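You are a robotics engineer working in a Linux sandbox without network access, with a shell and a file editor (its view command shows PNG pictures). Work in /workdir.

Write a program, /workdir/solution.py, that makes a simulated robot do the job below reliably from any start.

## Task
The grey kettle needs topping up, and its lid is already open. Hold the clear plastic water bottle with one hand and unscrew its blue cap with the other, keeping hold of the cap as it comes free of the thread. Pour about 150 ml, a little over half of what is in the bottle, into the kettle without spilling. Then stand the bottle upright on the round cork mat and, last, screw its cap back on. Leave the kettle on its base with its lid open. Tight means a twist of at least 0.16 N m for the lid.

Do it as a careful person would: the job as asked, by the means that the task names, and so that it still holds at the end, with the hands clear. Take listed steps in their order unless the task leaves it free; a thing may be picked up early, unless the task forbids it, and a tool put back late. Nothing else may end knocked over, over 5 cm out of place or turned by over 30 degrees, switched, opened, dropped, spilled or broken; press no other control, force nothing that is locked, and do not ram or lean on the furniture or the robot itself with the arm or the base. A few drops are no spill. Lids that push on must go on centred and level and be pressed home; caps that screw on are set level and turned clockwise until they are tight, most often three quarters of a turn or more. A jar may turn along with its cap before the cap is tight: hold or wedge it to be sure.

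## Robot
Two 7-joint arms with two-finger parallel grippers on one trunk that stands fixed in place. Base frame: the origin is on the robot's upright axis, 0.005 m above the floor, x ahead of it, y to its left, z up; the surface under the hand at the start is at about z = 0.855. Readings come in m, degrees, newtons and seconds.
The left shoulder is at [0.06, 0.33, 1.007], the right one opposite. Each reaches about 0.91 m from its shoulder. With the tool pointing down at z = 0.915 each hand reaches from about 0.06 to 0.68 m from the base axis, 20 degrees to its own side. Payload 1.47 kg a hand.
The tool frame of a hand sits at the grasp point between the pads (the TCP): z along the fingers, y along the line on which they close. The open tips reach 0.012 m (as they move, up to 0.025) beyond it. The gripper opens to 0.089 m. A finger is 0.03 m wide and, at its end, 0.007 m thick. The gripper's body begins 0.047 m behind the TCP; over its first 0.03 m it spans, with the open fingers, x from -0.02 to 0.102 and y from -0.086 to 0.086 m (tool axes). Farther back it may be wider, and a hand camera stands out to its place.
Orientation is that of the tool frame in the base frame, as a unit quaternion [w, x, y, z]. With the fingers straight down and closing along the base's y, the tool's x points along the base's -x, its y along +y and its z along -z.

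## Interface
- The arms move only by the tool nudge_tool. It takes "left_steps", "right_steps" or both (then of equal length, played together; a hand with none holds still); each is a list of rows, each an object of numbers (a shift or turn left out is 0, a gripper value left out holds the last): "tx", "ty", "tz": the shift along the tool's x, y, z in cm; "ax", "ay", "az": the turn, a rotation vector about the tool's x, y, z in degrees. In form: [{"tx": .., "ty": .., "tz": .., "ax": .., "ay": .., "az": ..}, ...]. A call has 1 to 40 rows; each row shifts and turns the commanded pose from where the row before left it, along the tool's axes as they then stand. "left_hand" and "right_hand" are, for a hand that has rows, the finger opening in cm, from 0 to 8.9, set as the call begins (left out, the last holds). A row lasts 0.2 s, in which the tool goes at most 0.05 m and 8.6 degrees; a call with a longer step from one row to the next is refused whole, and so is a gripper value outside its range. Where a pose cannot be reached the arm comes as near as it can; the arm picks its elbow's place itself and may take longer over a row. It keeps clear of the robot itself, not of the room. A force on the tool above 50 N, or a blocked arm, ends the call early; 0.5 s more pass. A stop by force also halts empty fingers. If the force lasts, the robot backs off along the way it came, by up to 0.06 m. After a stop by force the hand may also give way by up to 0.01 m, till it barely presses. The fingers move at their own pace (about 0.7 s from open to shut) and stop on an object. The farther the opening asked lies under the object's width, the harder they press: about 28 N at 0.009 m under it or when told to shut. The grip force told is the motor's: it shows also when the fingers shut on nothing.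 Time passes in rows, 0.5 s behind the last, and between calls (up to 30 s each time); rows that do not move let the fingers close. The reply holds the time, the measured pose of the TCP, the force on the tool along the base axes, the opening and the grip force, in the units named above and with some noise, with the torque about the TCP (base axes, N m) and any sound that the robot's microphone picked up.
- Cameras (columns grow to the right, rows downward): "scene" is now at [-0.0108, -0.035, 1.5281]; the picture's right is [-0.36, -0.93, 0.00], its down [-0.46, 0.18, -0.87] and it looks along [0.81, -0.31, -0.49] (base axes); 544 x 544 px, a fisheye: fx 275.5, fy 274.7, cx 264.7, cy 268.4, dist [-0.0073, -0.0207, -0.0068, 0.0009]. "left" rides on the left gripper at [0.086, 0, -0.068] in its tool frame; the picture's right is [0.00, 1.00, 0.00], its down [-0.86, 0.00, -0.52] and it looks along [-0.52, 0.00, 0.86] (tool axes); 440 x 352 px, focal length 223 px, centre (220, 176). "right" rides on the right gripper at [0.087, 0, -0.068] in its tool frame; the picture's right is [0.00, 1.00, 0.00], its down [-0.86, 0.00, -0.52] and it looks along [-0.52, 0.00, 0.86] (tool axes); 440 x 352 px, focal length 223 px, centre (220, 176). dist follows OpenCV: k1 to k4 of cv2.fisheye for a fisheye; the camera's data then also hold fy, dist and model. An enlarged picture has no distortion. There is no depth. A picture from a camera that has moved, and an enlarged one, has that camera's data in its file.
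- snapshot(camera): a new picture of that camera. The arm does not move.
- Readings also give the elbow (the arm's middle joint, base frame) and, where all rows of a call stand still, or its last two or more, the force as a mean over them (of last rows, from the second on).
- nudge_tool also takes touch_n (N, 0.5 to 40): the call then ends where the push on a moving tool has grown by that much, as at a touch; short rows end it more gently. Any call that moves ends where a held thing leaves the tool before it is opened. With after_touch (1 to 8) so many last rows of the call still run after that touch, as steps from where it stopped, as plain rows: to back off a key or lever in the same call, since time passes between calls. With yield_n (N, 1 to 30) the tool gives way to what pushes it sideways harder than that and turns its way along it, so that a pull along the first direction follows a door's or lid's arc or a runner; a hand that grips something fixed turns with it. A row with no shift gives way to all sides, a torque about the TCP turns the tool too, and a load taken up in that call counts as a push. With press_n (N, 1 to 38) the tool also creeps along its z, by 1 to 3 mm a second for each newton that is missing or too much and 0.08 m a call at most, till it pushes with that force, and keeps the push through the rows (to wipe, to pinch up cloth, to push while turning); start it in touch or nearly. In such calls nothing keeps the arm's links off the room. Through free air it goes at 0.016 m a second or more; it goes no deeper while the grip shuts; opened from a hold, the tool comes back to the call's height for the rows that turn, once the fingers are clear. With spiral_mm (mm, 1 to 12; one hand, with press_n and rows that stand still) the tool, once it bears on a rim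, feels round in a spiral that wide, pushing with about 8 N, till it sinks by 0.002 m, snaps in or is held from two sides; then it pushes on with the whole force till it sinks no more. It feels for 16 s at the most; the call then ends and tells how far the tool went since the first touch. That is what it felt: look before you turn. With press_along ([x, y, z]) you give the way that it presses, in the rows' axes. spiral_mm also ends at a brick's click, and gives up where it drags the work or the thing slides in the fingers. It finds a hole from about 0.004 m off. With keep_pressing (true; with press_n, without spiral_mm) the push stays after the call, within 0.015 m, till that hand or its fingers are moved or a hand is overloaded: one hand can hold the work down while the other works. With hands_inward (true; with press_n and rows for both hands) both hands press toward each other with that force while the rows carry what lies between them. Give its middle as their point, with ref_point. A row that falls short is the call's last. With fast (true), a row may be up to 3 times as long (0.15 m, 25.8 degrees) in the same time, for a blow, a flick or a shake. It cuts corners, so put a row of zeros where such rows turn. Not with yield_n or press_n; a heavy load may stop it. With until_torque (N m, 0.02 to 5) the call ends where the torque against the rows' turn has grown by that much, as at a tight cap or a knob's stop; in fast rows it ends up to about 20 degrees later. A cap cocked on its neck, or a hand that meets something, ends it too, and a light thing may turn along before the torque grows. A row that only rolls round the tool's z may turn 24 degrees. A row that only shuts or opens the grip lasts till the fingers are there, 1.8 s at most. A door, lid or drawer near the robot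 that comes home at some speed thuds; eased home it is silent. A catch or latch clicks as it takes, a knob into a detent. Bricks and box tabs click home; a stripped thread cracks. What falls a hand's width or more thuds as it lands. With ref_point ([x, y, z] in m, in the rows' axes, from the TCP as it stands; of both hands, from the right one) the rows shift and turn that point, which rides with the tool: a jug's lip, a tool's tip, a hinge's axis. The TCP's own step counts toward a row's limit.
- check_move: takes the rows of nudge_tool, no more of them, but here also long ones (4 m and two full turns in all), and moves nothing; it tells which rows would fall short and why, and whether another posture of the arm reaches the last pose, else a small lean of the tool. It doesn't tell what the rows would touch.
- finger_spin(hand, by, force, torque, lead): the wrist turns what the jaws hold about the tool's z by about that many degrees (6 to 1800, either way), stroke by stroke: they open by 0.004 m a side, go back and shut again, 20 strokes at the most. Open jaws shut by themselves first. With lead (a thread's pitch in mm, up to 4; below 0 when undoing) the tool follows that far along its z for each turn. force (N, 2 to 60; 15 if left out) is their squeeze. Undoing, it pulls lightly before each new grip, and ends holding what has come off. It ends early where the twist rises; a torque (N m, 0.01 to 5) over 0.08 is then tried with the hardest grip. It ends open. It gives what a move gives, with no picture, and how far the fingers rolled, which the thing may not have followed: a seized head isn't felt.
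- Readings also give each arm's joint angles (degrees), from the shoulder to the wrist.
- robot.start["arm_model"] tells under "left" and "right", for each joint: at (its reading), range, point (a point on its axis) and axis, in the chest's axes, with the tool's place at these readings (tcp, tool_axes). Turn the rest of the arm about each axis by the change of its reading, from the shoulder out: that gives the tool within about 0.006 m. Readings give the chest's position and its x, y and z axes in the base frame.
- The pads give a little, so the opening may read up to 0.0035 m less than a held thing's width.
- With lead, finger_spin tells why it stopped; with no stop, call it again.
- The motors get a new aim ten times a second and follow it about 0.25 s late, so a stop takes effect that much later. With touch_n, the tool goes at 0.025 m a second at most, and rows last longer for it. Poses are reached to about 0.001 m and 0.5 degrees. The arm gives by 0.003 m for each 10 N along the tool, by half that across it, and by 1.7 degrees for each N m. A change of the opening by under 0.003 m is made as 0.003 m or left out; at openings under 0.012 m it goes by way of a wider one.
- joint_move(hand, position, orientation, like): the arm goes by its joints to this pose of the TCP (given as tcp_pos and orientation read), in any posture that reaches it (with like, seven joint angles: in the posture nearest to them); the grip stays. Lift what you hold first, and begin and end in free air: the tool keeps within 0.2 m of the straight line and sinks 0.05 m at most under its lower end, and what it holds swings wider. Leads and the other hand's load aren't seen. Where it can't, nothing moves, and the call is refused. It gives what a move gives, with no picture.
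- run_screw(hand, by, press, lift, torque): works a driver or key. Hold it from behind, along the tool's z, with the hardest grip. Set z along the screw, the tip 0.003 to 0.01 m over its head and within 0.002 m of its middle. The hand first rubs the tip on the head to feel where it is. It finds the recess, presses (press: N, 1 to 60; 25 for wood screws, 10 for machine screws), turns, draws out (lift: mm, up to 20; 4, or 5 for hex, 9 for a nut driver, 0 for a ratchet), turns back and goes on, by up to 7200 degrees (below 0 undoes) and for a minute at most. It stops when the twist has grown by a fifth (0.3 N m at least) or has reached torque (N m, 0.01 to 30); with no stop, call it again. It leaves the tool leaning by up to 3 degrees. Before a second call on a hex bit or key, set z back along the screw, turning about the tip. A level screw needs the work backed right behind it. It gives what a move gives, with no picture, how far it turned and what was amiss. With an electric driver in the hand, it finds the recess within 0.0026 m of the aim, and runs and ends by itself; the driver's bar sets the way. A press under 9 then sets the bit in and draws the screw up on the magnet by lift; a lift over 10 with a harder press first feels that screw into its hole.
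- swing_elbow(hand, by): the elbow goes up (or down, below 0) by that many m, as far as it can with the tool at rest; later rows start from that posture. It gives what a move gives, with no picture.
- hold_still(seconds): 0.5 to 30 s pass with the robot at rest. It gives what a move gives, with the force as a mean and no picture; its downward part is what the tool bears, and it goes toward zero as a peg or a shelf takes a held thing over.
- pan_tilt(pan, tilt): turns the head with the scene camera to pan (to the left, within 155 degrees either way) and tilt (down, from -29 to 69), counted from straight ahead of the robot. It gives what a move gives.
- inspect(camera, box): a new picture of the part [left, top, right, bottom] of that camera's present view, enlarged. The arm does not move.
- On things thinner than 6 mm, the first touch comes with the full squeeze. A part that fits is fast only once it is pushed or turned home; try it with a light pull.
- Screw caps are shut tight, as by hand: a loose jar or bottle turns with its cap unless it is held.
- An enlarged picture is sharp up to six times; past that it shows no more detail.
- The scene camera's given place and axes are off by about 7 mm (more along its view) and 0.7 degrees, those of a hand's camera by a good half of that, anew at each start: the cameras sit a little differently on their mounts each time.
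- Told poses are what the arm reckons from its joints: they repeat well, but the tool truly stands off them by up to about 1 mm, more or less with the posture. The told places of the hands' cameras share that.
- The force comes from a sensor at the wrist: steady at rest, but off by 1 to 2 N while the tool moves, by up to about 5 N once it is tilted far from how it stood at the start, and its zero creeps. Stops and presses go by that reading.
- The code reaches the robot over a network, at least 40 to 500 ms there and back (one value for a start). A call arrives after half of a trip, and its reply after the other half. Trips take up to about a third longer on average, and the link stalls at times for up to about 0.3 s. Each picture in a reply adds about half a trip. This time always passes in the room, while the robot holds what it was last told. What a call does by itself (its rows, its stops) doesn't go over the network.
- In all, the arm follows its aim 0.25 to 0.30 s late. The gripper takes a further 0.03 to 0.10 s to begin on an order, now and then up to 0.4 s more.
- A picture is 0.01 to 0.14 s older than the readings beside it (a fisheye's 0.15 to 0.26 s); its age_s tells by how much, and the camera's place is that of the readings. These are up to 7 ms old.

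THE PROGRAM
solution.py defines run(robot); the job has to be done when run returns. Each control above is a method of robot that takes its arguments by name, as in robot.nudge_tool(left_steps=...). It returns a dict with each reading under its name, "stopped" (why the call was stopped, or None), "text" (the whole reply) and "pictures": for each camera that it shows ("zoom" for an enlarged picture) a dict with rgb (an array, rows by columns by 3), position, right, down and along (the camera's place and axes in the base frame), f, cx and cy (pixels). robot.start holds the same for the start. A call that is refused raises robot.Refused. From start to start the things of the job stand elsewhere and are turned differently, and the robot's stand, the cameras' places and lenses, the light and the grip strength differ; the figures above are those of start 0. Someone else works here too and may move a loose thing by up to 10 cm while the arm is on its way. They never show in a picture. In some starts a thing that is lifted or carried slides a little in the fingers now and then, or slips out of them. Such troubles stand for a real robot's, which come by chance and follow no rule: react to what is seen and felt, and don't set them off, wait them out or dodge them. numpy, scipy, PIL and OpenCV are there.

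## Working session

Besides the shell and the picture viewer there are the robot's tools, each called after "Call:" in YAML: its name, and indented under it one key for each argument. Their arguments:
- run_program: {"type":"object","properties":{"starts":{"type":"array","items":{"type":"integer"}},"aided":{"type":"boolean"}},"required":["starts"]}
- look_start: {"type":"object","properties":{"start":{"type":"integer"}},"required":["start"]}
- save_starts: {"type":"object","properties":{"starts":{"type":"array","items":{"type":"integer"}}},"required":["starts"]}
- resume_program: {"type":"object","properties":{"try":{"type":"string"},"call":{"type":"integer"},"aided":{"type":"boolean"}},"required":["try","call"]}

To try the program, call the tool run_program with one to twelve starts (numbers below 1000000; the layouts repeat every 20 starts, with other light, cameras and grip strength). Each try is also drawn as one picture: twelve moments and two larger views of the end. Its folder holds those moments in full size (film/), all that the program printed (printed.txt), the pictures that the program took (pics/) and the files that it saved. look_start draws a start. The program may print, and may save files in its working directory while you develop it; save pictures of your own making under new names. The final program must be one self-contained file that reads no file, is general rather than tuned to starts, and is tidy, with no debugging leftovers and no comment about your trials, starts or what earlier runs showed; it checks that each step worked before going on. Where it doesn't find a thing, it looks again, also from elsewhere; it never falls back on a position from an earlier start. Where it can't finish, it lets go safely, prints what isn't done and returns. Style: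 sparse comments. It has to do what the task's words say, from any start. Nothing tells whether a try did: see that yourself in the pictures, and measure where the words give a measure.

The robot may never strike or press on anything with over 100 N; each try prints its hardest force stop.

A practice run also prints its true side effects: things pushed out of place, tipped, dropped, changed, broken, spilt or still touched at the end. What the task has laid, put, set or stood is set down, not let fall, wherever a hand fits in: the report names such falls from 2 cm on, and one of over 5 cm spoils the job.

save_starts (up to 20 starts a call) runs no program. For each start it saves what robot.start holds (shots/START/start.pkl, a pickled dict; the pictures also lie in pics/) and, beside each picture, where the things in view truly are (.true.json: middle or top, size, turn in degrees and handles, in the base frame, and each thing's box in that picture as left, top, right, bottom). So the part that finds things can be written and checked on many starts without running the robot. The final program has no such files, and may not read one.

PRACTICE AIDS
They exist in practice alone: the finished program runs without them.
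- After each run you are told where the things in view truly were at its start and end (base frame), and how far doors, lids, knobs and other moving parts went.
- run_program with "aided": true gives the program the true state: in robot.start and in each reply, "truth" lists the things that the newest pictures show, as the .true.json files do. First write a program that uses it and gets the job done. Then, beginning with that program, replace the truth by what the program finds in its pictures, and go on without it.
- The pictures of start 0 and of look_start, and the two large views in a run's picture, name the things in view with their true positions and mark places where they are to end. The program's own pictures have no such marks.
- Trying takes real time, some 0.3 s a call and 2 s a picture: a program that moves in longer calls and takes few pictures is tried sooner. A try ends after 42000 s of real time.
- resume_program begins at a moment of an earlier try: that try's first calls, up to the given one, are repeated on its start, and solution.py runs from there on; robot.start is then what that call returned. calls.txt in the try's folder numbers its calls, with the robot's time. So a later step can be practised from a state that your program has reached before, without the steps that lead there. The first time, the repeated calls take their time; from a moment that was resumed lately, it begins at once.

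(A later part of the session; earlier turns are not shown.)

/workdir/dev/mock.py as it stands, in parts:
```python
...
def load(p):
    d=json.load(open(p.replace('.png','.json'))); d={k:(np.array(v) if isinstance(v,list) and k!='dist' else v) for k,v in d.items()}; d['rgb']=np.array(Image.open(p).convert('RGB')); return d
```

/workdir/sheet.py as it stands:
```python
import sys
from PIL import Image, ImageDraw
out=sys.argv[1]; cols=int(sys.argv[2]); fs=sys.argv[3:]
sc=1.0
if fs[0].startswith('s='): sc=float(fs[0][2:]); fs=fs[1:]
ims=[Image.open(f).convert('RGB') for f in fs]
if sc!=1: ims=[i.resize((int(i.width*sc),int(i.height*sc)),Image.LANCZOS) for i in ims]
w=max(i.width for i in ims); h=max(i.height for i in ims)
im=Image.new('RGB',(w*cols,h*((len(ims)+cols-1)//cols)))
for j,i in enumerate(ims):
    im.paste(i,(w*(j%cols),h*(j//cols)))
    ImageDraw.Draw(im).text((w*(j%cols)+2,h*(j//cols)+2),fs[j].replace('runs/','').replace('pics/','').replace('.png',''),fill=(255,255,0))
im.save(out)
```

```bash
cd /workdir && sed -n 331,800p src/c_job.py
```

```text
        """Of (place, cost) options, the safest pose with the bottle over one of them."""
        goals = [(self.holding(place, yaw), cost + extra)
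                 for place, cost in places for yaw, extra in self.grip_yaws(place)]
        return self.right.best([(self.carry_route(goal), cost, goal) for goal, cost in goals], self.clearance)

    def plan_for_mat(self):
        inward = heading(bearing(self.right.shoulder - self.mat))
        return self.plan_standing([(self.mat + offset * inward, 15 * offset) for offset in (0.0, 0.01, 0.02)])

    def stand_on_mat(self):
        self.check_hold()
        self.carry(self.mat_moved, self.plan_for_mat)
        self.set_down()

    def make_room(self, place):
        """Stand the bottle well away from a place."""
        spots = [(spot, 4 * max(0.0, 0.3 - flat_distance(spot, place)) + flat_distance(spot, self.top) / 2)
                 for spot in self.free_spots()]
        self.park_left()
        self.take_bottle()
        self.carry(lambda _: False, lambda: self.plan_standing(spots))
        self.set_down()
        self.park_right()

    # Pouring

    def pouring_pose(self, yaw, tilt):
        R = level(yaw, tilt)
        upright = CARRY_HEIGHT + CAP_TOP - KETTLE_HEIGHT
        top = (self.kettle + np.interp(tilt, [0, 60], [0.175, 0.014]) * heading(yaw + 90)
               + np.interp(tilt, [0, 60, 85, 94], [upright, 0.077, 0.045, 0.04]) * UP)
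        return Pose(top - R @ self.top_in_hand, R)

    def tilting(self, yaw, first, last, swing=6.0):
        return [self.pouring_pose(yaw, t) for t in np.linspace(first, last, int(abs(last - first) / swing) + 2)[1:]]

    def tip(self, tilt, swing):
        aim = self.right.aim
        now = np.degrees(np.arctan2(-aim.R[2, 1], aim.R[2, 0]))
        self.right.travel(route(aim, *self.tilting(bearing(aim.R[:, 2]), now, tilt, swing)))

    def kettle_moved(self, must_see):
        before, seen = self.kettle, self.glance_at_kettle(self.kettle)
        if seen is not None or must_see:
            self.kettle = self.find_kettle() if seen is None else seen
        return flat_distance(before, self.kettle) > 0.015

    def plan_pour(self):
        goals = [(self.pouring_pose(yaw, 0), yaw) for yaw in range(36, 115, 6)]
        return self.right.best([(self.carry_route(goal) + self.tilting(yaw, 0, 100), abs(yaw - 60) / 200, goal)
                                for goal, yaw in goals], self.clearance)

    def pour(self):
        for _ in range(4):
            self.carry(self.kettle_moved, self.plan_pour)
            note("pour", self.kettle, bearing(self.right.aim.R[:, 2]), self.right.record)  #DEV
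            try:
                self.tip(68.0, 6.0)
                self.tip(BRINK_TILT, 3.6)
                seen = self.check_hold()
                if np.linalg.norm(seen - TOP_IN_HAND) < 0.035:
                    self.top_in_hand = seen
                    return self.dose()
            finally:
                self.tip(0.0, 6.0)
        raise Failed("the bottle keeps sliding in the hand")

    def weigh(self):
        """The right hand's load in millilitres, up to an offset that each move changes."""
        self.right.travel([self.right.aim])
        return -self.right.read("mean force")[2] / 0.00981

    def dose(self):
        """Tip the bottle in gentle steps, weighing it in between, till the dose has run out."""
        if DRY: return  #DEV
        flow = Outflow()
        while flow.tilt < LAST_TILT:
            tilt = flow.tilt + (min(flow.missing + 35, 115) - flow.above_lip) / ML_PER_DEGREE
            self.tip(tilt, 3.0)
            flow.run_till(self.link.time - TILT_LEAD)
            flow.tilt, load = tilt, self.weigh()
            flow.run_till(self.link.time)
            while flow.above_lip > min(flow.missing + 20, 40):
                heavier, load = load, self.weigh()
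                beat = self.link.time - flow.time
                flow.run_till(self.link.time, heavier - load)
                note("dose", tilt, "onset", flow.odds @ flow.onsets, "above", round(flow.above_lip), "missing", round(flow.missing))  #DEV
                if flow.odds @ flow.within(1.5 * beat) > flow.missing:
                    print(f"Poured about {flow.odds @ (flow.poured + flow.within(beat)):.0f} ml.")
                    return
        raise Failed(f"only about {DOSE_ML - flow.missing:.0f} ml came out")

    # Screwing the cap

    def cap_pose(self, point, twist):
        """The left hand with the cap's top at a point; `twist` counts from the middle of the wrist's range."""
        R = overhead(bearing(point - self.left.shoulder) + twist, self.lean)
        return Pose(point - CAP_DEPTH * R[:, 2], R)

    def cap_place(self, pose):
        """The point and twist of a pose of the left hand."""
        point = pose.p + CAP_DEPTH * pose.R[:, 2]
        return point, wrapped(bearing(pose.R[:, 0]) - bearing(point - self.left.shoulder))

    def cap_route(self, point=None, twist=None, step=0.03, swing=7.0):
        """Poses to a new point and twist; what is left out stays."""
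        here, now = self.cap_place(self.left.aim)
        point, twist = here if point is None else point, now if twist is None else twist
        swing = min(swing, 8.0) if self.lean else swing
        count = int(max(np.linalg.norm(point - here) / step, abs(twist - now) / swing)) + 2
        stops = [self.cap_pose(p, t) for p, t in zip(np.linspace(here, point, count), np.linspace(now, twist, count))]
        return route(self.left.aim, stops[1]) + route(*stops[1:], swing=max(swing, 8.5))

    def lean_for(self, place):
        """The left hand leans outward where it cannot reach the top straight from above."""
        distance = flat_distance(place, self.left.shoulder)
        return np.interp(distance, [0.61, 0.68], [14.0, 25.0]) if distance > 0.555 else 0.0

    def come_over_top(self, end, holding):
        """Locate the bottle's top from above, near one end (-1 or 1) of the left hand's twist.

        Returns how far it can twist either way.
        """
        left, hover = self.left, self.top + 0.04 * UP
        left.travel(self.cap_route(hover, 0.0, swing=5.0), None if holding else 0.0)
        if holding:
            self.check_cap()
        twists = np.arange(5, 80 if self.lean or holding else 160, 5)
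        sweeps = [left.margins([self.cap_pose(hover, way * t) for t in twists], self.clearance) for way in (-1, 1)]
        span = 5.0 * min(len(list(takewhile(lambda m: m > 0.25, sweep))) for sweep in sweeps)
        note("span", span, self.lean)  #DEV
        if span < 25:
            raise Failed("the left hand cannot reach the bottle's top")
        in_front = HELD_CAP + self.cap_overhang * UP if holding else SHUT_FINGERS
        for short_of_end in np.array([(60, 0), (100, 30), (140, 70)]):
            views = (self.cap_route(self.top - 0.04 * self.cap_pose(self.top, t).R[:, 2], t, swing=20.0)
                     for t in end * np.maximum(span - short_of_end, -span))
            top = self.sight(left, views, self.top, 0.045,
                             lambda pic: fit_top(pic, self.top, not holding, hidden=left.placed(in_front)))
            if top is not None:
                self.top = at_height(top, self.top[2])
                return span
        raise Failed("the bottle's top was not seen from above")

    def feel_top(self):
        left = self.left
        left.travel(self.cap_route(self.top + 0.03 * UP))
        if not left.feel(-0.03, 3.0, step=0.0015):
            raise Failed("the cap was not felt")
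        tip = left.placed(FINGER_REACH * UP)
        height = tip[2] - 0.5 * CAP_WIDTH * np.tan(np.radians(self.lean))
        self.top, self.counter = at_height(self.top, height), self.counter + height - self.top[2]
        note("felt", self.top)  #DEV
        left.travel(self.cap_route(self.top + 0.025 * UP))

    def grip_cap(self, rise, twist):
        """Take a fresh grip on the cap, which sits `rise` above its tight seat."""
        left = self.left
        left.grip(CAP_FREE)
        left.travel(self.cap_route(self.top + rise * UP, twist, step=0.008, swing=20.0))
        left.trim()
        left.grip(CAP_PINCH)
        self.cap_overhang = 0.0
        if not left.holds(CAP_WIDTH):
            raise Slipped("the cap could not be gripped")

    def unscrew(self, span):
        left = self.left
        stroke = THREAD_PITCH * span / 180
        for rise in np.arange(0.0, 3 * THREAD_PITCH, stroke):
            self.grip_cap(min(rise, THREAD_PITCH), -span)
            end = self.cap_place(left.aim)[0] + stroke * UP
            left.travel(self.cap_route(twist=8 - span, swing=3.0))
            left.travel(self.cap_route(end, span, swing=12.0))
            self.cap_mark = self.cap_edge()
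            if not left.feel(0.012, 5.0) or not left.holds(CAP_WIDTH):
                self.capped = False
                return
            left.travel(self.cap_route(end))
        raise Failed("the cap does not come off")

    def step_aside(self):
        """Hold the cap left of where the bottle will pass, low and well over the counter."""
        self.left.travel(self.cap_route(self.top + 0.04 * UP, step=0.015) if self.at_bottle() else [self.left.aim])
        y = max(self.top[1], self.mat[1], 0.24) + 0.06
        self.left.travel(self.cap_route(np.array([0.46, y, self.counter + CAP_TOP + 0.075]), 0.0))
        self.check_cap()

    def at_bottle(self):
        return np.linalg.norm(self.cap_place(self.left.aim)[0] - self.top) < 0.03

    def uncap(self):
        self.lean = max(self.lean_for(self.top), self.lean_for(self.mat))
        span = self.come_over_top(-1, holding=False)
        self.feel_top()
        self.unscrew(span)
        self.with_cap(self.step_aside)

    def cap_rise(self):
        return self.cap_place(self.left.pose)[0][2] - self.cap_overhang - self.top[2]

    def press_cap(self, poses, **options):
        """Follow the poses while pushing the cap down; it must end round the neck, not on its lip."""
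        left = self.left
        stopped = left.follow(poses, press_n=6.0, press_along=(-UP @ left.aim.R).tolist(), **options)
        left.aim = Pose(left.pose.p - 0.002 * UP, left.aim.R)
        note("pressed", self.cap_place(left.pose)[0] - self.top)  #DEV
        if self.cap_rise() > SEATED_RISE:
            raise Slipped("the cap does not sit on the neck")
        return stopped

    def seat_cap(self, twist):
        left = self.left
        left.travel(self.cap_route(self.top + 0.02 * UP, twist, step=0.015))
        left.trim()
        self.check_cap()
        left.feel(self.cap_overhang - 0.018, 6.0)
        note("seated", self.cap_place(left.pose)[0] - self.top, self.cap_rise())  #DEV
        if self.cap_rise() > SEATED_RISE:
            self.press_cap([left.aim], spiral_mm=6.0)
            self.top = at_height(self.cap_place(left.pose)[0], self.top[2])

    def screw_on(self):
        left = self.left
        if flat_distance(self.top, self.mat) > MAT_RADIUS:
            self.stand_on_mat()
        if self.lean_for(self.top) > self.lean + 5:
            self.lean = self.lean_for(self.top)
            raise Slipped("the cap needs another grip to reach the bottle")
        span = self.come_over_top(1, holding=True)
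        self.seat_cap(span)
        for stroke in range(int(450 / span)):
            if stroke or not left.holds(CAP_WIDTH):
                self.grip_cap(min(self.cap_rise(), THREAD_PITCH), span)
            stopped = self.press_cap(self.cap_route(twist=-span), until_torque=0.25)
            if stopped:
                break
        turned = (2 * stroke + 1) * span - self.cap_place(left.pose)[1]
        note("tight", self.cap_place(left.pose)[0] - self.top, turned, left.read("moment"))  #DEV
        self.capped = True
        if not stopped or "torque" not in stopped or turned < 170:
            self.unscrew(span)
            raise Slipped("the cap did not run down its thread")
        left.grip(CAP_FREE)

    def recap(self):
        self.with_cap(self.screw_on)
        self.park_left()
        self.withdraw_right()
        if not wears_cap(self.close_up(self.top, 0.05, self.right), self.top):
            raise Failed("the capped bottle is not seen on the mat")

    # Getting a slipped cap back

    def cap_edge(self):
        """How deep the held cap reaches into the fingers, up to a constant."""
        middle = self.left.placed(CAP_DEPTH * UP)
        pic = self.close_up(middle, 0.04, self.left)
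        patches = blobs(blue_mask(pic), 1000, 5)
        if not patches:
            raise Slipped("the cap is not between the fingers")
        note("cap edge", 1.2 * (np.percentile(patches[0][:, 1], 99.5) - pic["cy"]) / pixels_per_metre(pic, middle))  #DEV
        return 1.2 * (np.percentile(patches[0][:, 1], 99.5) - pic["cy"]) / pixels_per_metre(pic, middle)

    def check_cap(self):
        """Allow for a cap that has slid a little deeper into the fingers; any other slide calls for a new grip."""
        deeper = self.cap_edge() - self.cap_mark
        if not (self.left.holds(CAP_WIDTH) and -0.002 < deeper < self.cap_overhang + 0.007):
            raise Slipped("the cap slid in the fingers")
        if deeper > 0.0015:
            self.cap_mark, self.cap_overhang = self.cap_mark + deeper, self.cap_overhang - deeper
            note("overhang now", self.cap_overhang)  #DEV

    def with_cap(self, action):
        """Do something with the cap in the left hand, and get it back whenever it slips."""
        for attempt in range(8):
            try:
                if attempt:
                    self.fetch_cap()
                return action()
            except Slipped as reason:
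                print(f"Taking the cap again: {reason}.")
        raise Failed("the cap keeps slipping")

    def fetch_cap(self):
        left = self.left
        self.park_left()
        if not left.holds(CAP_WIDTH) and wears_cap(self.close_up(self.top, 0.05), self.top):
            return self.unscrew(self.come_over_top(-1, holding=False))
        if self.right.holds(2 * BOTTLE_RADIUS):
            self.park_right()
        yaw, lean = None, self.lean
        for attempt in range(9):
            if left.holds(CAP_WIDTH):
                yaw = self.lay_cap(lean - 90.0 if lean == TURNING_LEAN else lean)
            place, axis = self.find_cap()
            if attempt == 0 and flat_distance(place, self.top) < 0.16:
                self.make_room(place)
                continue
            ready = axis[2] > 0 and not self.on_mat_edge(place, 0.02)
            lean = self.pick_cap(place, axis, yaw, self.lean if axis[2] > 0 else TURNING_LEAN)
            if ready and lean == self.lean and left.holds(CAP_WIDTH):
                self.park_left()
                return self.take_bottle()
        raise Failed("the cap could not be picked up")

    def find_cap(self):
        """Where the loose cap lies, and its axis."""
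        self.left.grip(CAP_FREE)
        self.park_left()
        self.left.swing_to(self.left.aim, LEFT_POSTURE)
        return self.search("cap", lambda pic: find_blue(pic, self.counter, False, self.top + AROUND_BOTTLE),
                           self.look_over_cap)

    def look_over_cap(self, guess, arm):
        left, rough = self.left, fit_cap(self.close_up(guess, 0.05, arm), guess)[0]
        if rough is None:
            return None
        rough = at_height(rough, self.ground(rough))
        outward = bearing(rough - left.shoulder)
        farthest = 0.44 if outward > 0 else 0.52        # a water heater hangs on the left
        reach = np.clip(flat_distance(rough, left.shoulder), 0.3, farthest)
        hover = at_height(left.shoulder + reach * heading(outward), self.top[2] + 0.05)
        views = (self.cap_route(hover, twist) for twist in (70.0, -70.0, 0.0))
        place = self.sight(left, views, rough + 0.02 * UP, 0.06, lambda pic: fit_cap(pic, rough)[0])
        axis = None if place is None else fit_cap(self.close_up(place, 0.045, left), rough)[1]
        if axis is None:
            self.park_left()
            return None
        return at_height(place, rough[2]), axis

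    def way_down(self, place, twist):
        """Poses that take the left hand across to a place on the counter and down to just over it."""
        here, now = self.cap_place(self.left.aim)
        low = at_height(place, self.counter + 0.07)
        across = np.linspace(here, at_height(place, (here[2] + low[2]) / 2), 4)
        stops = [self.cap_pose(p, t) for p, t in zip(across, np.linspace(now, twist, 4))]
        return route(self.left.aim, *stops[1:], self.cap_pose(low, twist), step=0.03)

    def pick_cap(self, place, axis, last_yaw, wanted_lean):
        """Pinch the cap across its width and lift it, leaning as wanted if there is room; returns the lean."""
        left, outward = self.left, bearing(place - self.left.shoulder)
        twists = range(-105, 106, 30) if axis[2] else wrapped(bearing(axis) - outward + np.array([0, 180]))

        def option(twist, lean):
            way, low = self.way_down(place, twist), shifted(pinching(place, outward + twist, lean), 0.02)
            undoing = not axis[2] and last_yaw is not None and abs(wrapped(outward + twist - last_yaw)) > 90
            finger_on_mat = self.on_mat_edge(place, 0.04) * abs(low.R[:, 1] @ heading(bearing(place - self.mat)))
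            cost = abs(twist) / 900 + 0.7 * (lean != wanted_lean or undoing) + 0.5 * finger_on_mat
            return way + route(way[-1], low), cost, (way, low, lean)

        way, low, lean = left.best([option(t, lean) for t in twists for lean in (wanted_lean, 0.0, 28.0)],
                                   self.room_beside_bottle)
        note("pick", place, axis, "lean", lean, "twist", self.cap_place(way[-1])[1], left.record)  #DEV
        left.travel(way + route(way[-1], low))
        left.trim()
        left.feel(-0.03, 3.0, step=0.0015)
        left.move(shifted(left.aim, 0.003))
        left.grip(CAP_PINCH)
        self.cap_mark = self.cap_edge()
        self.cap_overhang = self.cap_place(left.pose)[0][2] - CAP_HEIGHT - place[2]
        note("overhang", self.cap_overhang)  #DEV
        left.move(low, way[-1], step=0.02)
        return lean

    def lay_cap(self, lean):
        """Put the cap down with that lean of the hand, where there is room to turn it; returns the hand's yaw."""
        left = self.left

        def option(spot, twist):
            way, yaw = self.way_down(spot, twist), bearing(spot - left.shoulder) + twist
            leaning = [Pose(way[-1].p, overhead(yaw, angle)) for angle in (lean, TURNING_LEAN)]
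            cost = 0.3 * flat_distance(spot, left.aim.p) + 0.4 * (spot is self.mat)
            return way + route(way[-1], *leaning), cost, (way, leaning[0], yaw)

        way, leaning, yaw = left.best([option(spot, twist) for spot in (*self.free_spots(), self.mat)
                                       for twist in (-90, -50, 50, 90)], self.room_beside_bottle)
        note("lay", way[-1].p, "yaw", yaw, "lean", lean, left.record)  #DEV
        left.travel(way + route(way[-1], leaning))
        if not left.feel(-0.07, 2.5, step=0.0015):
            raise Failed("the counter was not felt under the cap")
        left.move(shifted(left.aim, 0.001))
        left.grip(CAP_WIDTH + 0.002)
        left.grip(CAP_FREE)
        left.move(leaning, way[-1], step=0.02)
        return yaw

    # Giving up

    def free_left(self):
        if self.capped:
            self.left.grip(WIDE_OPEN)
        self.park_left()

    def free_right(self):
        if self.right.holds(2 * BOTTLE_RADIUS):
            self.right.feel(-0.08, 2.5)
        self.park_right()

    def put_cap_away(self):
        if self.left.holds(CAP_WIDTH):
            self.lay_cap(self.lean)

    def let_go(self):
        """Put down what is held and take the hands away."""
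        for step in (self.free_left, self.free_right, self.put_cap_away):
            try:
                step()
            except Failed as trouble:
                print(f"While letting go: {trouble}.")


def run(robot):
    job = Job(robot)
    steps = [("find the things", job.survey), ("take hold of the bottle", job.take_bottle),
             ("unscrew the cap", job.uncap), ("pour the water", job.pour),
             ("stand the bottle on the mat", job.stand_on_mat), ("screw the cap back on", job.recap)]
    for index, (name, step) in enumerate(steps):
        note("=====", name)  #DEV
        try:
            step()
        except Failed as reason:
            print(f"Stopped: {reason}. Not done: {', '.join(name for name, _ in steps[index:])}.")
            if job.top is not None:
                job.let_go()
            return
```

```bash
cd /workdir
ls dev; cat dev/p6.py; cat dev/harness.py; cat build.py
```

```text
brief.py
caprel.py
capset.pkl
capset.py
dosesim.py
drop1.py
e1.py
e2.py
e3.py
e4.py
e5.py
errs.py
fitcap.py
flow.py
flow2.py
harness.py
level.py
lib0.py
maskview.py
mock.py
p1.py
p2.py
p3.py
p4.py
p5.py
p6.py
picsof.py
scen.py
showlevel.py
stream.py
tcap.py
th.py
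tk.py
tv.py
weigh.py
exec(open('/workdir/dev/p2.py').read().split("if __name__")[0])
import collections
_best=Arm.best
def best(self,options,clearance):
    try: return _best(self,options,clearance)
    except Failed:
        if 'v' in sys.argv:
            R=sorted([(min(ms:=list(self.margins(p,clearance)))-c,i,ms) for i,(p,c,l) in enumerate(options)],key=lambda r:-r[0])
            print('  now',self.read('joint angles').round())
            for v,i,ms in R[:3]:
                poses=options[i][0]; k=int(np.argmin(ms)); q=self.read('joint angles')
                for p in poses[:k+1]: q=self.solve(p,q)[0]
                pose=poses[k]; points=self.chain(q)[0]
                centres = np.vstack([np.linspace(points[3], points[5], 6), np.linspace(points[6], pose.p, 4)[:2],points[6] - 0.097 * pose.R[:, 2], pose.p + HAND_BALLS @ pose.R.T])
                c=clearance(centres)-np.r_[np.full(9, 0.05), np.full(len(HAND_BALLS), 0.025)]
                print('    %.2f at %d/%d'%(v,k,len(ms)),q.round(),'clear %.3f ball %d'%(c.min(),c.argmin()),poses[-1].p)
        raise
Arm.best=best
rng=np.random.default_rng(int(sys.argv[1])); tally=collections.Counter()
for n in list(range(20)):
  if n==9: continue
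  for rep in range(int(sys.argv[2])):
    f,j=setup(n); late=rng.random()<.3
    for s in (j.take_bottle,j.uncap)+((j.pour,j.stand_on_mat) if late else ()): s()
    while True:
        c=(j.top if rng.random()<.4 else np.array([.46,.3,0]))+rng.normal(0,.12,3)
        if .27<c[0]<.7 and -.3<c[1]<.62 and flat_distance(c,j.top)>.053 and flat_distance(c,j.kettle)>.1 and not j.on_mat_edge(c,.012): break
    S=dict(p=at_height(c,j.ground(c)),ax=[UP,-UP,-UP,heading(rng.uniform(0,180))][rng.integers(4)],held=False); ax0=S['ax']
    j.left.holds=lambda w:S['held']
    def find_cap():
        j.park_left(); j.left.swing_to(j.left.aim, LEFT_POSTURE); globals().update(fit_cap=lambda pic,g:(S['p'],S['ax']))
        return j.look_over_cap(S['p'],None)
    j.find_cap=find_cap
    g0=j.left.grip
    def grip(o):
        if o==CAP_PINCH: S['held']=True; S['in']=S['ax']@j.left.pose.R
        elif S['held']:
            S['held']=False; a=j.left.pose.R@S['in']; S['ax']=np.sign(a[2])*UP if abs(a[2])>.5 else heading(bearing(a)); S['p']=at_height(j.cap_place(j.left.pose)[0],j.counter)
        g0(o)
    j.left.grip=grip; f.qs['left'].clear(); NOTES.clear(); res='ok'
    try:
        j.fetch_cap(); j.left.holds=lambda w:True; j.left.grip=g0; Q=list(f.qs['left'])
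        for s in (() if late else (j.step_aside,j.pour,j.stand_on_mat))+(j.recap,): s()
    except Failed as e: res=str(e)+' '+s.__name__
    P=np.array([j.left.chain(q)[0] for q in f.qs['left']]); W=P[:,4:].reshape(-1,3)
    pot=np.hypot(W[:,0]-.43,W[:,1]-.76)[W[:,2]<1.25].min(initial=9)-.085-.06
    picks=[a for a in NOTES if a[0] in('pick','lay')]
    tally[res]+=1; tally['pot']+=pot<0
    if res!='ok' or pot<0 or min(a[-1] for a in picks)<0: print(n,late,c[:2],'top',j.top[:2],ax0,res,'pot %.2f'%pot,[(a[0],round(a[-1],2)) for a in picks])
print(tally)


# ---- dev harness
import time as _time, traceback as _tb
np.set_printoptions(precision=4, suppress=True, linewidth=200)
_LOG = open('log.txt', 'w')
def note(*a): print('  *', *[round(float(x), 4) if isinstance(x, (float, np.floating)) else x for x in a], file=_LOG, flush=True)
class _Spy:
    def __init__(s, robot):
        s.r = robot; s.start = robot.start; s.Refused = robot.Refused; s.n = 0; s.th = {}; s.truth(robot.start)
    def truth(s, r):
        for t in r.get('truth', []):
            if t['name'] in ('large water bottle', 'lid', 'cork trivet', 'kettle base'):
                v = (t.get('centre'), t.get('yaw'), t.get('tilt'))
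                if s.th.get(t['name']) != v: print('      T', t['name'], *v, file=_LOG)
                s.th[t['name']] = v
    def __getattr__(s, name):
        def call(**kw):
            _save_state(s.n); w = _time.time(); s.n += 1
            if HOOK: kw = HOOK(s, name, kw) or kw
            try: r = getattr(s.r, name)(**kw)
            except s.Refused as e:
                print(s.n, name, 'REFUSED', e, file=_LOG, flush=True); raise
            hands = [h for h in ('left', 'right') if h + '_steps' in kw or kw.get('hand') == h] or (['right'] if name == 'hold_still' else [])
            arg = {k: (len(v) if k.endswith('steps') else v) for k, v in kw.items() if k not in ('position', 'orientation', 'like', 'hand', 'press_along', 'box')}
            out = [s.n, name[:6], ' '.join('%s=%s' % (k.replace('_steps', ''), round(v, 2) if isinstance(v, float) else v) for k, v in arg.items()), 't', r.get('time_s'), 'w%.0f' % (_time.time() - w)]
            for h in hands:
                if h + '_contact_force' in r:
                    out += [r[h + '_tcp_pos'], 'F', r.get(h + '_mean force') or r[h + '_contact_force'], *([r[h + '_contact_force'][2]] if name == 'hold_still' else []), 'M', r[h + '_moment'], 'o', r[h + '_opening'], 'q', [round(v) for v in r[h + '_joint angles']]]
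            ex = [l for l in r['text'].split('\n') if not l.startswith(('left_', 'right_', 'time_s', 'chest', 'head', 'left joints', 'right joints')) and 'of its own' not in l]
            print(*out, *(['!!', ex] if ex else []), file=_LOG); s.truth(r); _LOG.flush()
            return r
        return call
import pickle as _pk, base64 as _b64, zlib as _z
HOOK = None; JOB = None; STATE = None; _STATES = {}
def _plain(v):
    if isinstance(v, Pose): return ('Pose', v.p, v.R)
    if isinstance(v, dict): return {k: (('rgb', x.shape) if k == 'rgb' else _plain(x)) for k, x in v.items() if k != 'truth'}
    return v
def _rich(v):
    if isinstance(v, tuple) and len(v) and isinstance(v[0], str): return Pose(*v[1:]) if v[0] == 'Pose' else np.zeros(v[1], np.uint8)
    if isinstance(v, dict): return {k: _rich(x) for k, x in v.items()}
    return v
def _save_state(n):
    if JOB is None: return
    _STATES[n] = _pk.dumps(_plain(dict(job={k: v for k, v in vars(JOB).items() if k not in ('link', 'left', 'right') and not callable(v)}, readings=JOB.link.readings,
                     **{h: {k: v for k, v in vars(getattr(JOB, h)).items() if k != 'link' and not callable(v)} for h in ('left', 'right')})), 2)
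_init = Job.__init__
def _job_init(self, robot):
    global JOB
    _init(self, robot); JOB = self
Job.__init__ = _job_init
_run = run
def run(robot):
    global SPY
    SPY = _Spy(robot)
    try:
        if STATE:
            SPY.n = STATE[0]; st = _rich(_pk.loads(_z.decompress(_b64.b64decode(STATE[1]))))
            pics = {h: st[h]['first_picture'] for h in ('left', 'right')}
            SPY.start = {**st['readings'], **robot.start, 'pictures': pics}
            job = Job(SPY); vars(job).update(st['job']); vars(job.left).update(st['left']); vars(job.right).update(st['right'])
            if np.allclose(job.top_in_hand, TOP_IN_HAND): job.top_in_hand = TOP_IN_HAND
            resumed(job)
        else: _run(SPY)
    except Exception: note(_tb.format_exc()); print(_tb.format_exc()[-400:])
    _pk.dump(_STATES, open('states.pkl', 'wb'))
"""python3 build.py final | dev [KEY=VALUE ...] [extra.py ...]"""
import sys,glob
src=''.join(open(f).read() for f in sorted(glob.glob('/workdir/src/*.py')))
if sys.argv[1]=='final':
    src=''.join(l for l in src.splitlines(True) if '#DEV' not in l)
else:
    src+=open('/workdir/dev/harness.py').read()+'\nSTOP=None; DRY=False\n'
    for a in sys.argv[2:]:
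        if a.startswith('RESUME='):   # RESUME=018_start53:40 ; needs resumed(job)
            import pickle,zlib,base64
            d,n=a[7:].split(':'); st=pickle.load(open(f'/workdir/runs/{d}/states.pkl','rb'))[int(n)]
            a='STATE=(%s,%r)'%(n,base64.b64encode(zlib.compress(st)))
        src+=(open(a).read() if a.endswith('.py') else a)+'\n'
open('/workdir/solution.py','w').write(src); compile(src,'solution.py','exec')
```

```bash
cd /workdir && python3 sheet.py /tmp/z29.png 4 runs/030_start29/pics/{009,010,013,014,017,025,026}_zoom.png runs/030_start29/pics/024_left.png
```

```text
(no output)
```

View /tmp/z29.png

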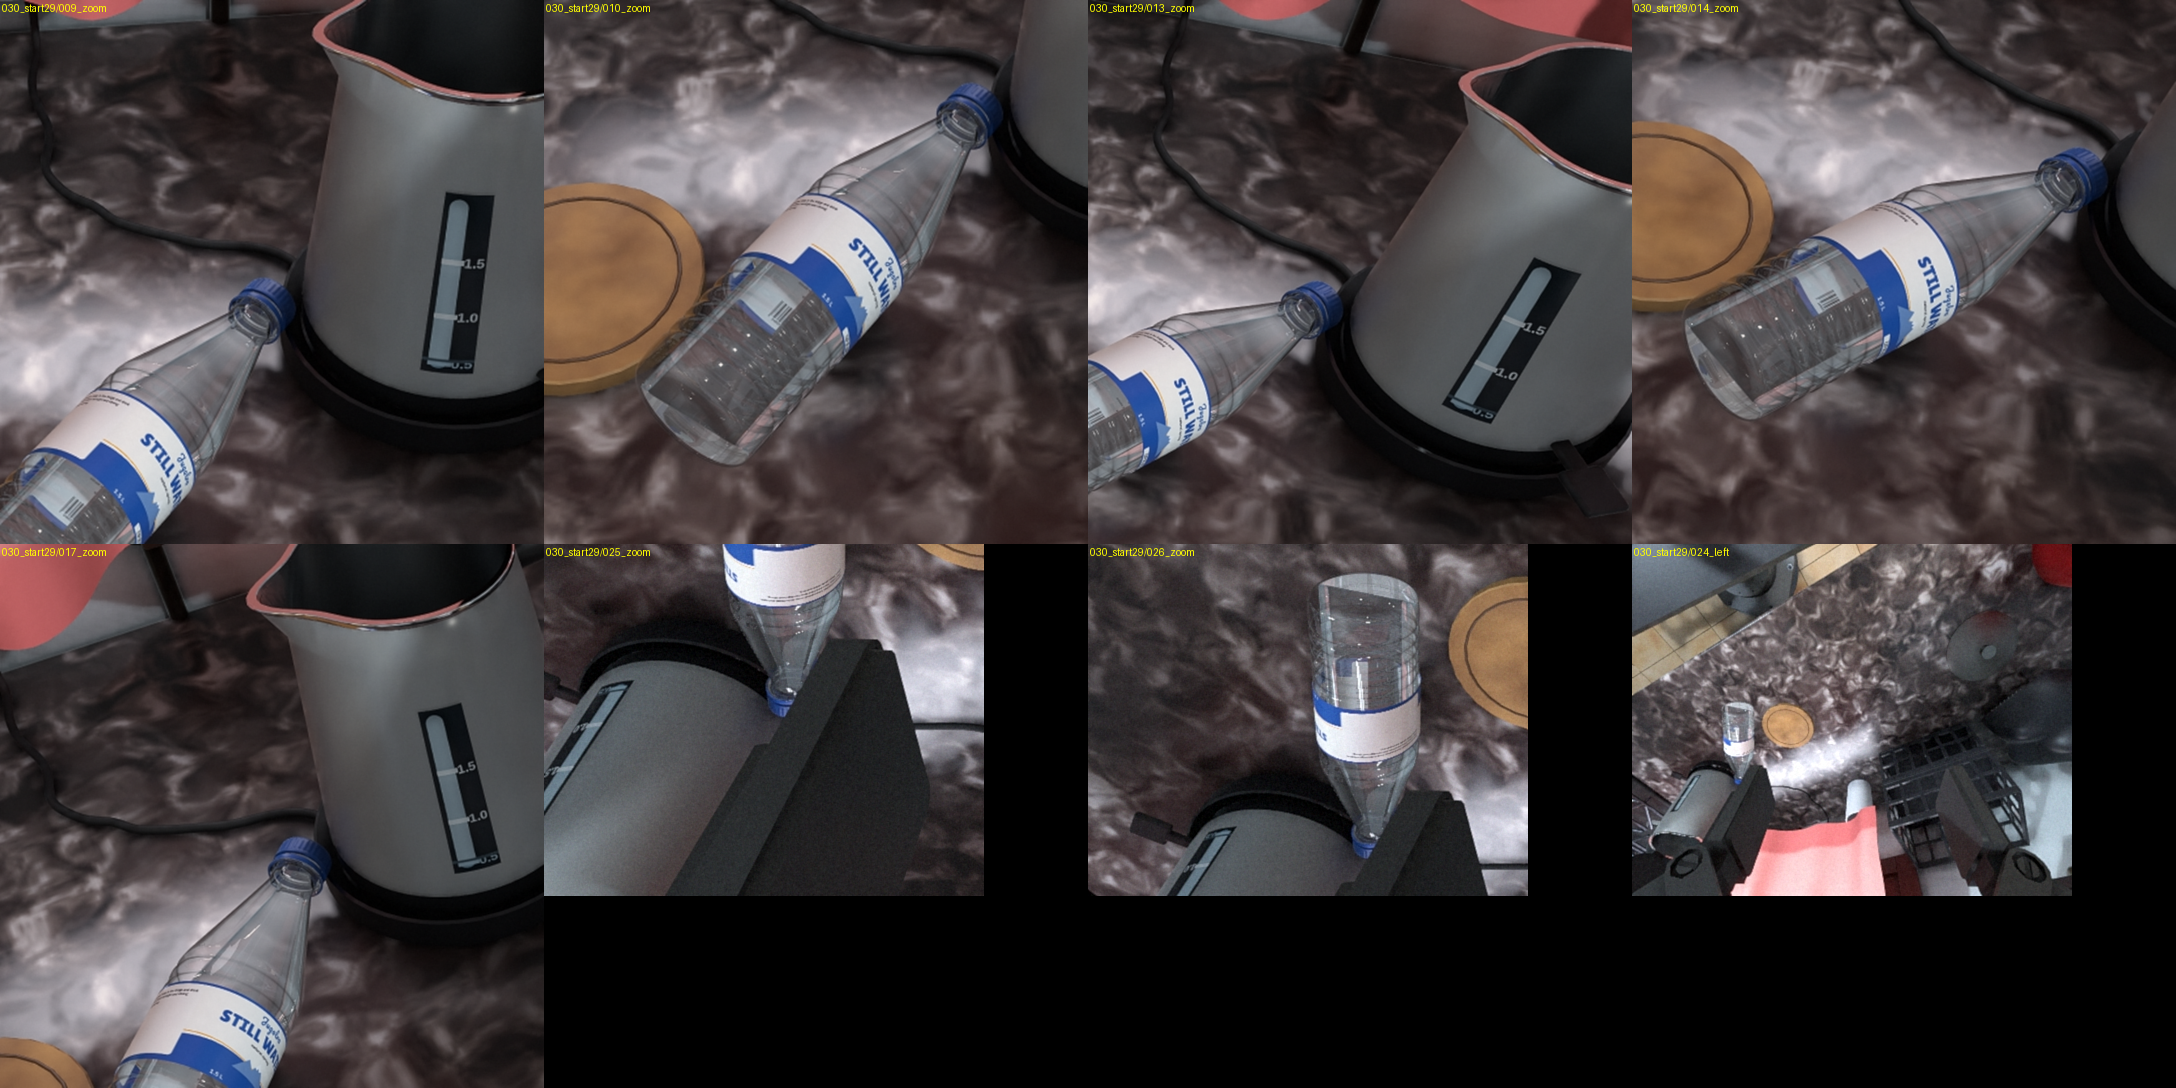

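Call:
save_starts:
  starts: [249,269,289,309,329,349,369,389,409,429,449,469,489,509,529,549,569,589,609,629]

```text
shots/249: start.pkl, pics/000_scene.true.json, pics/000_right.true.json, pics/000_left.true.json
shots/269: start.pkl, pics/000_scene.true.json, pics/000_right.true.json, pics/000_left.true.json
shots/289: start.pkl, pics/000_scene.true.json, pics/000_right.true.json, pics/000_left.true.json
shots/309: start.pkl, pics/000_scene.true.json, pics/000_right.true.json, pics/000_left.true.json
shots/329: start.pkl, pics/000_scene.true.json, pics/000_right.true.json, pics/000_left.true.json
shots/349: start.pkl, pics/000_scene.true.json, pics/000_right.true.json, pics/000_left.true.json
shots/369: start.pkl, pics/000_scene.true.json, pics/000_right.true.json, pics/000_left.true.json
shots/389: start.pkl, pics/000_scene.true.json, pics/000_right.true.json, pics/000_left.true.json
shots/409: start.pkl, pics/000_scene.true.json, pics/000_right.true.json, pics/000_left.true.json
shots/429: start.pkl, pics/000_scene.true.json, pics/000_right.true.json, pics/000_left.true.json
shots/449: start.pkl, pics/000_scene.true.json, pics/000_right.true.json, pics/000_left.true.json
start 469: the simulator could not run this start; take another
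start 489: the simulator could not run this start; take another
shots/509: start.pkl, pics/000_scene.true.json, pics/000_right.true.json, pics/000_left.true.json
shots/529: start.pkl, pics/000_scene.true.json, pics/000_right.true.json, pics/000_left.true.json
shots/549: start.pkl, pics/000_scene.true.json, pics/000_right.true.json, pics/000_left.true.json
shots/569: start.pkl, pics/000_scene.true.json, pics/000_right.true.json, pics/000_left.true.json
shots/589: start.pkl, pics/000_scene.true.json, pics/000_right.true.json, pics/000_left.true.json
shots/609: start.pkl, pics/000_scene.true.json, pics/000_right.true.json, pics/000_left.true.json
shots/629: start.pkl, pics/000_scene.true.json, pics/000_right.true.json, pics/000_left.true.json
```

```bash
cd /workdir && cat dev/p2.py; cat sheet.py; ls shots/29 shots/29/pics
```

```text
exec(open('/workdir/dev/mock.py').read())
def setup(n,dtop=0,dmat=0):
    f,j=make(n); NOTES.clear(); j.top=j.top+dtop; j.mat=j.mat+dmat
    j.find_bottle=lambda:j.top; j.glance_at_top=lambda g:g; j.close_up=lambda *a,**k:None
    def sight(arm,poses,guess,radius,fit):
        for p in poses: arm.travel(p)
        return guess
    j.sight=sight
    for a in(j.left,j.right): a.holds=lambda w:True
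    def lfeel(up,force,step=0):
        l=j.left
        if l.aim.p[2]<1.0: l.move(Pose(at_height(l.aim.p,j.counter+.027),l.aim.R))
        elif up<-.02: l.move(shifted(l.aim,-.03+.013*np.cos(np.radians(j.lean))+.016*np.tan(np.radians(j.lean))))
        elif up<0: l.move(shifted(l.aim,up))
        return up<0
    j.left.feel=lfeel
    def rfeel(up,force,step=0): j.right.move(Pose(at_height(j.right.aim.p,j.ground(j.right.aim.p)+.1),j.right.aim.R)); return True
    j.right.feel=rfeel
    j.dose=lambda:j.tip(97.,3.); j.check_hold=lambda:TOP_IN_HAND; j.cap_edge=lambda:0; j.head_camera=f.start['pictures']['scene']; globals().update(wears_cap=lambda *a:j.capped)
    fol=j.left.follow; tot=[0]
    def follow(poses,opening=None,**o):
        a=j.cap_place(j.left.aim)[1]; r=fol(poses,opening,**o)
        if 'until_torque' in o:
            tot[0]+=a-j.cap_place(j.left.aim)[1]
            if tot[0]>270: return 'torque'
        return r
    j.left.follow=follow
    j.left.swing_to(LEFT_REST, [-10, -20, 0, 85, 0, 115, 0]); j.right.swing_to(RIGHT_REST, [-20, -20, 0, 85, 0, 115, -140])
    return f,j
def margin(f,j,h):
    Q=np.array(f.qs[h]); lim=getattr(j,h).limits; M=np.minimum(Q-lim[0],lim[1]-Q); return '%s %.0f(j%d)'%(h[0].upper(),M.min(),M.min(0).argmin()+1)
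def trial(n,dtop=0,dmat=0):
    t=time.time(); f,j=setup(n,dtop,dmat); T=j.top; res='ok'; rec=0
    try:
        for s in (j.take_bottle,j.uncap,j.pour,j.stand_on_mat,j.recap): s()
    except Failed as e: res='FAIL %s %s'%(s.__name__,e)
    out=[]
    for a in NOTES:
        if a[0]=='plan grip': out.append('grip %.0f/%.2f'%a[1:])
        if a[0]=='pour': out.append('pour %.0f/%.2f'%a[2:])
        if a[0]=='span': out.append('span %.0f L%.0f'%a[1:])
    print(n,T[:2],j.mat[:2],*out,'mat %.2f'%getattr(j.right,'record',-9),margin(f,j,'left'),margin(f,j,'right'),res,'%.1fs'%(time.time()-t))
if __name__=='__main__':
    for n in range(20):
        if n!=9: trial(n)
import sys
from PIL import Image, ImageDraw
out=sys.argv[1]; cols=int(sys.argv[2]); fs=sys.argv[3:]
sc=1.0
if fs[0].startswith('s='): sc=float(fs[0][2:]); fs=fs[1:]
ims=[Image.open(f).convert('RGB') for f in fs]
if sc!=1: ims=[i.resize((int(i.width*sc),int(i.height*sc)),Image.LANCZOS) for i in ims]
w=max(i.width for i in ims); h=max(i.height for i in ims)
im=Image.new('RGB',(w*cols,h*((len(ims)+cols-1)//cols)))
for j,i in enumerate(ims):
    im.paste(i,(w*(j%cols),h*(j//cols)))
    ImageDraw.Draw(im).text((w*(j%cols)+2,h*(j//cols)+2),fs[j].replace('runs/','').replace('pics/','').replace('.png',''),fill=(255,255,0))
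im.save(out)
shots/29:
pics
start.pkl

shots/29/pics:
000_left.json
000_left.png
000_left.true.json
000_right.json
000_right.png
000_right.true.json
000_scene.json
000_scene.png
000_scene.true.json
```

```bash
cd /workdir && cat dev/mock.py; python3 - <<'E'
import json,glob
for s in [249,269,289,309,329,349,369,389,409,429,449,509,529,549,569,589,609,629]:
    seen={}
    for c in ['scene','left','right']:
        d=json.load(open(f'shots/{s}/pics/000_{c}.true.json'))
        L=d if isinstance(d,list) else d.get('things',d)
        for t in L: seen[t['name']]=t
    t=seen.get('large water bottle')
    print(s,t and (t['centre'],t['tilt']))
print({k:(v.get('centre') or v.get('top'),v.get('size')) for k,v in seen.items()})
E
python3 sheet.py /tmp/l9.png 5 s=0.8 $(for s in 249 269 289 309 329 349 369 389 409 429 449 509 529 549 569 589 609 629; do echo shots/$s/pics/000_left.png; done)
```

```text
import pickle,glob,json,sys,time
src=''.join(open(f).read() for f in sorted(glob.glob('/workdir/src/*.py')))
exec(src)
np.set_printoptions(precision=2,suppress=True,linewidth=200)
NOTES=[]
def note(*a): NOTES.append(a)
STOP=None; DRY=True
def layout(n):
    T={}
    for f in glob.glob(f'/workdir/shots/{n}/**/*.true.json',recursive=True):
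        d=json.load(open(f)); d=d if isinstance(d,list) else d.get('things',d)
        for t in d: T[t['name']]=t
    z0=T['large water bottle']['foot_top_z'][0]
    return z0,at_height(T['large water bottle']['centre'],z0+CAP_TOP),at_height(T['kettle']['centre'],z0+KETTLE_HEIGHT)+.031*EY,at_height(T['cork trivet']['centre'],z0+.012)
class Fake:
    class Refused(Exception): pass
    def __init__(s,n): s.start=pickle.load(open(f'/workdir/shots/{n}/start.pkl','rb')); s.qs={'left':[],'right':[]}
    def put(s,h,pose,q):
        s.qs[h].append(q)
        return {h+'_tcp_pos':pose.p,h+'_orientation':np.roll(Rotation.from_matrix(pose.R).as_quat(),1),h+'_joint angles':q,'stopped':None}
    def joint_move(s,hand,position,orientation,like): return s.put(hand,Pose(np.array(position),Rotation.from_quat(np.roll(orientation,-1)).as_matrix()),np.array(like))
    def nudge_tool(s,**kw):
        h='left' if 'left_steps' in kw else 'right'; arm=getattr(s.job,h); p,R=arm.pose; q=arm.read('joint angles')
        for r in kw[h+'_steps']:
            t=np.array([r['tx'],r['ty'],r['tz']])/100; a=np.array([r['ax'],r['ay'],r['az']])
            assert np.linalg.norm(t)<=.05 and (np.linalg.norm(a)<=8.6 or (np.abs(a[:2]).max()<1e-4 and abs(a[2])<=24)),r
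            p=p+R@t; R=R@Rotation.from_rotvec(a,degrees=True).as_matrix(); q=arm.solve(Pose(p,R),q)[0]; s.qs[h].append(q)
        return s.put(h,Pose(p,R),q)
def make(n):
    f=Fake(n); j=f.job=Job(f); j.counter,j.top,j.kettle,j.mat=layout(n)
    j.find_kettle=lambda:j.kettle; j.find_mat=lambda:j.mat; j.glance_at_kettle=lambda g:g
    return f,j

from PIL import Image
def load(p):
    d=json.load(open(p.replace('.png','.json'))); d={k:(np.array(v) if isinstance(v,list) and k!='dist' else v) for k,v in d.items()}; d['rgb']=np.array(Image.open(p).convert('RGB')); return d
249 ([0.542, -0.356, 0.892], 90)
269 ([0.383, -0.179, 0.904], 90)
289 ([0.494, -0.099, 0.904], 90)
309 ([0.446, 0.213, 0.912], 85)
329 ([0.653, 0.221, 0.896], 90)
349 ([0.62, -0.002, 0.889], 90)
369 ([0.74, -0.045, 0.886], 90)
389 ([0.496, -0.05, 0.89], 90)
409 ([0.421, 0.285, 0.897], 90)
429 ([0.597, -0.008, 0.888], 90)
449 ([0.544, 0.384, 0.899], 90)
509 ([0.609, 0.191, 0.896], 90)
529 ([0.465, 0.31, 0.901], 90)
549 ([0.383, -0.02, 0.894], 89)
569 ([0.548, 0.082, 0.889], 90)
589 ([0.684, 0.33, 0.896], 90)
609 ([0.663, 0.002, 0.892], 90)
629 ([0.507, 0.158, 0.907], 89)
{'large water bottle': ([0.507, 0.158, 0.907], [0.07, 0.07, 0.25]), 'kettle': ([0.627, -0.161, 0.975], [0.219, 0.156, 0.196]), 'cork trivet': ([0.516, 0.181, 0.867], [0.136, 0.136, 0.012]), 'kettle lid': ([0.63, -0.182, 1.133], None)}
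```

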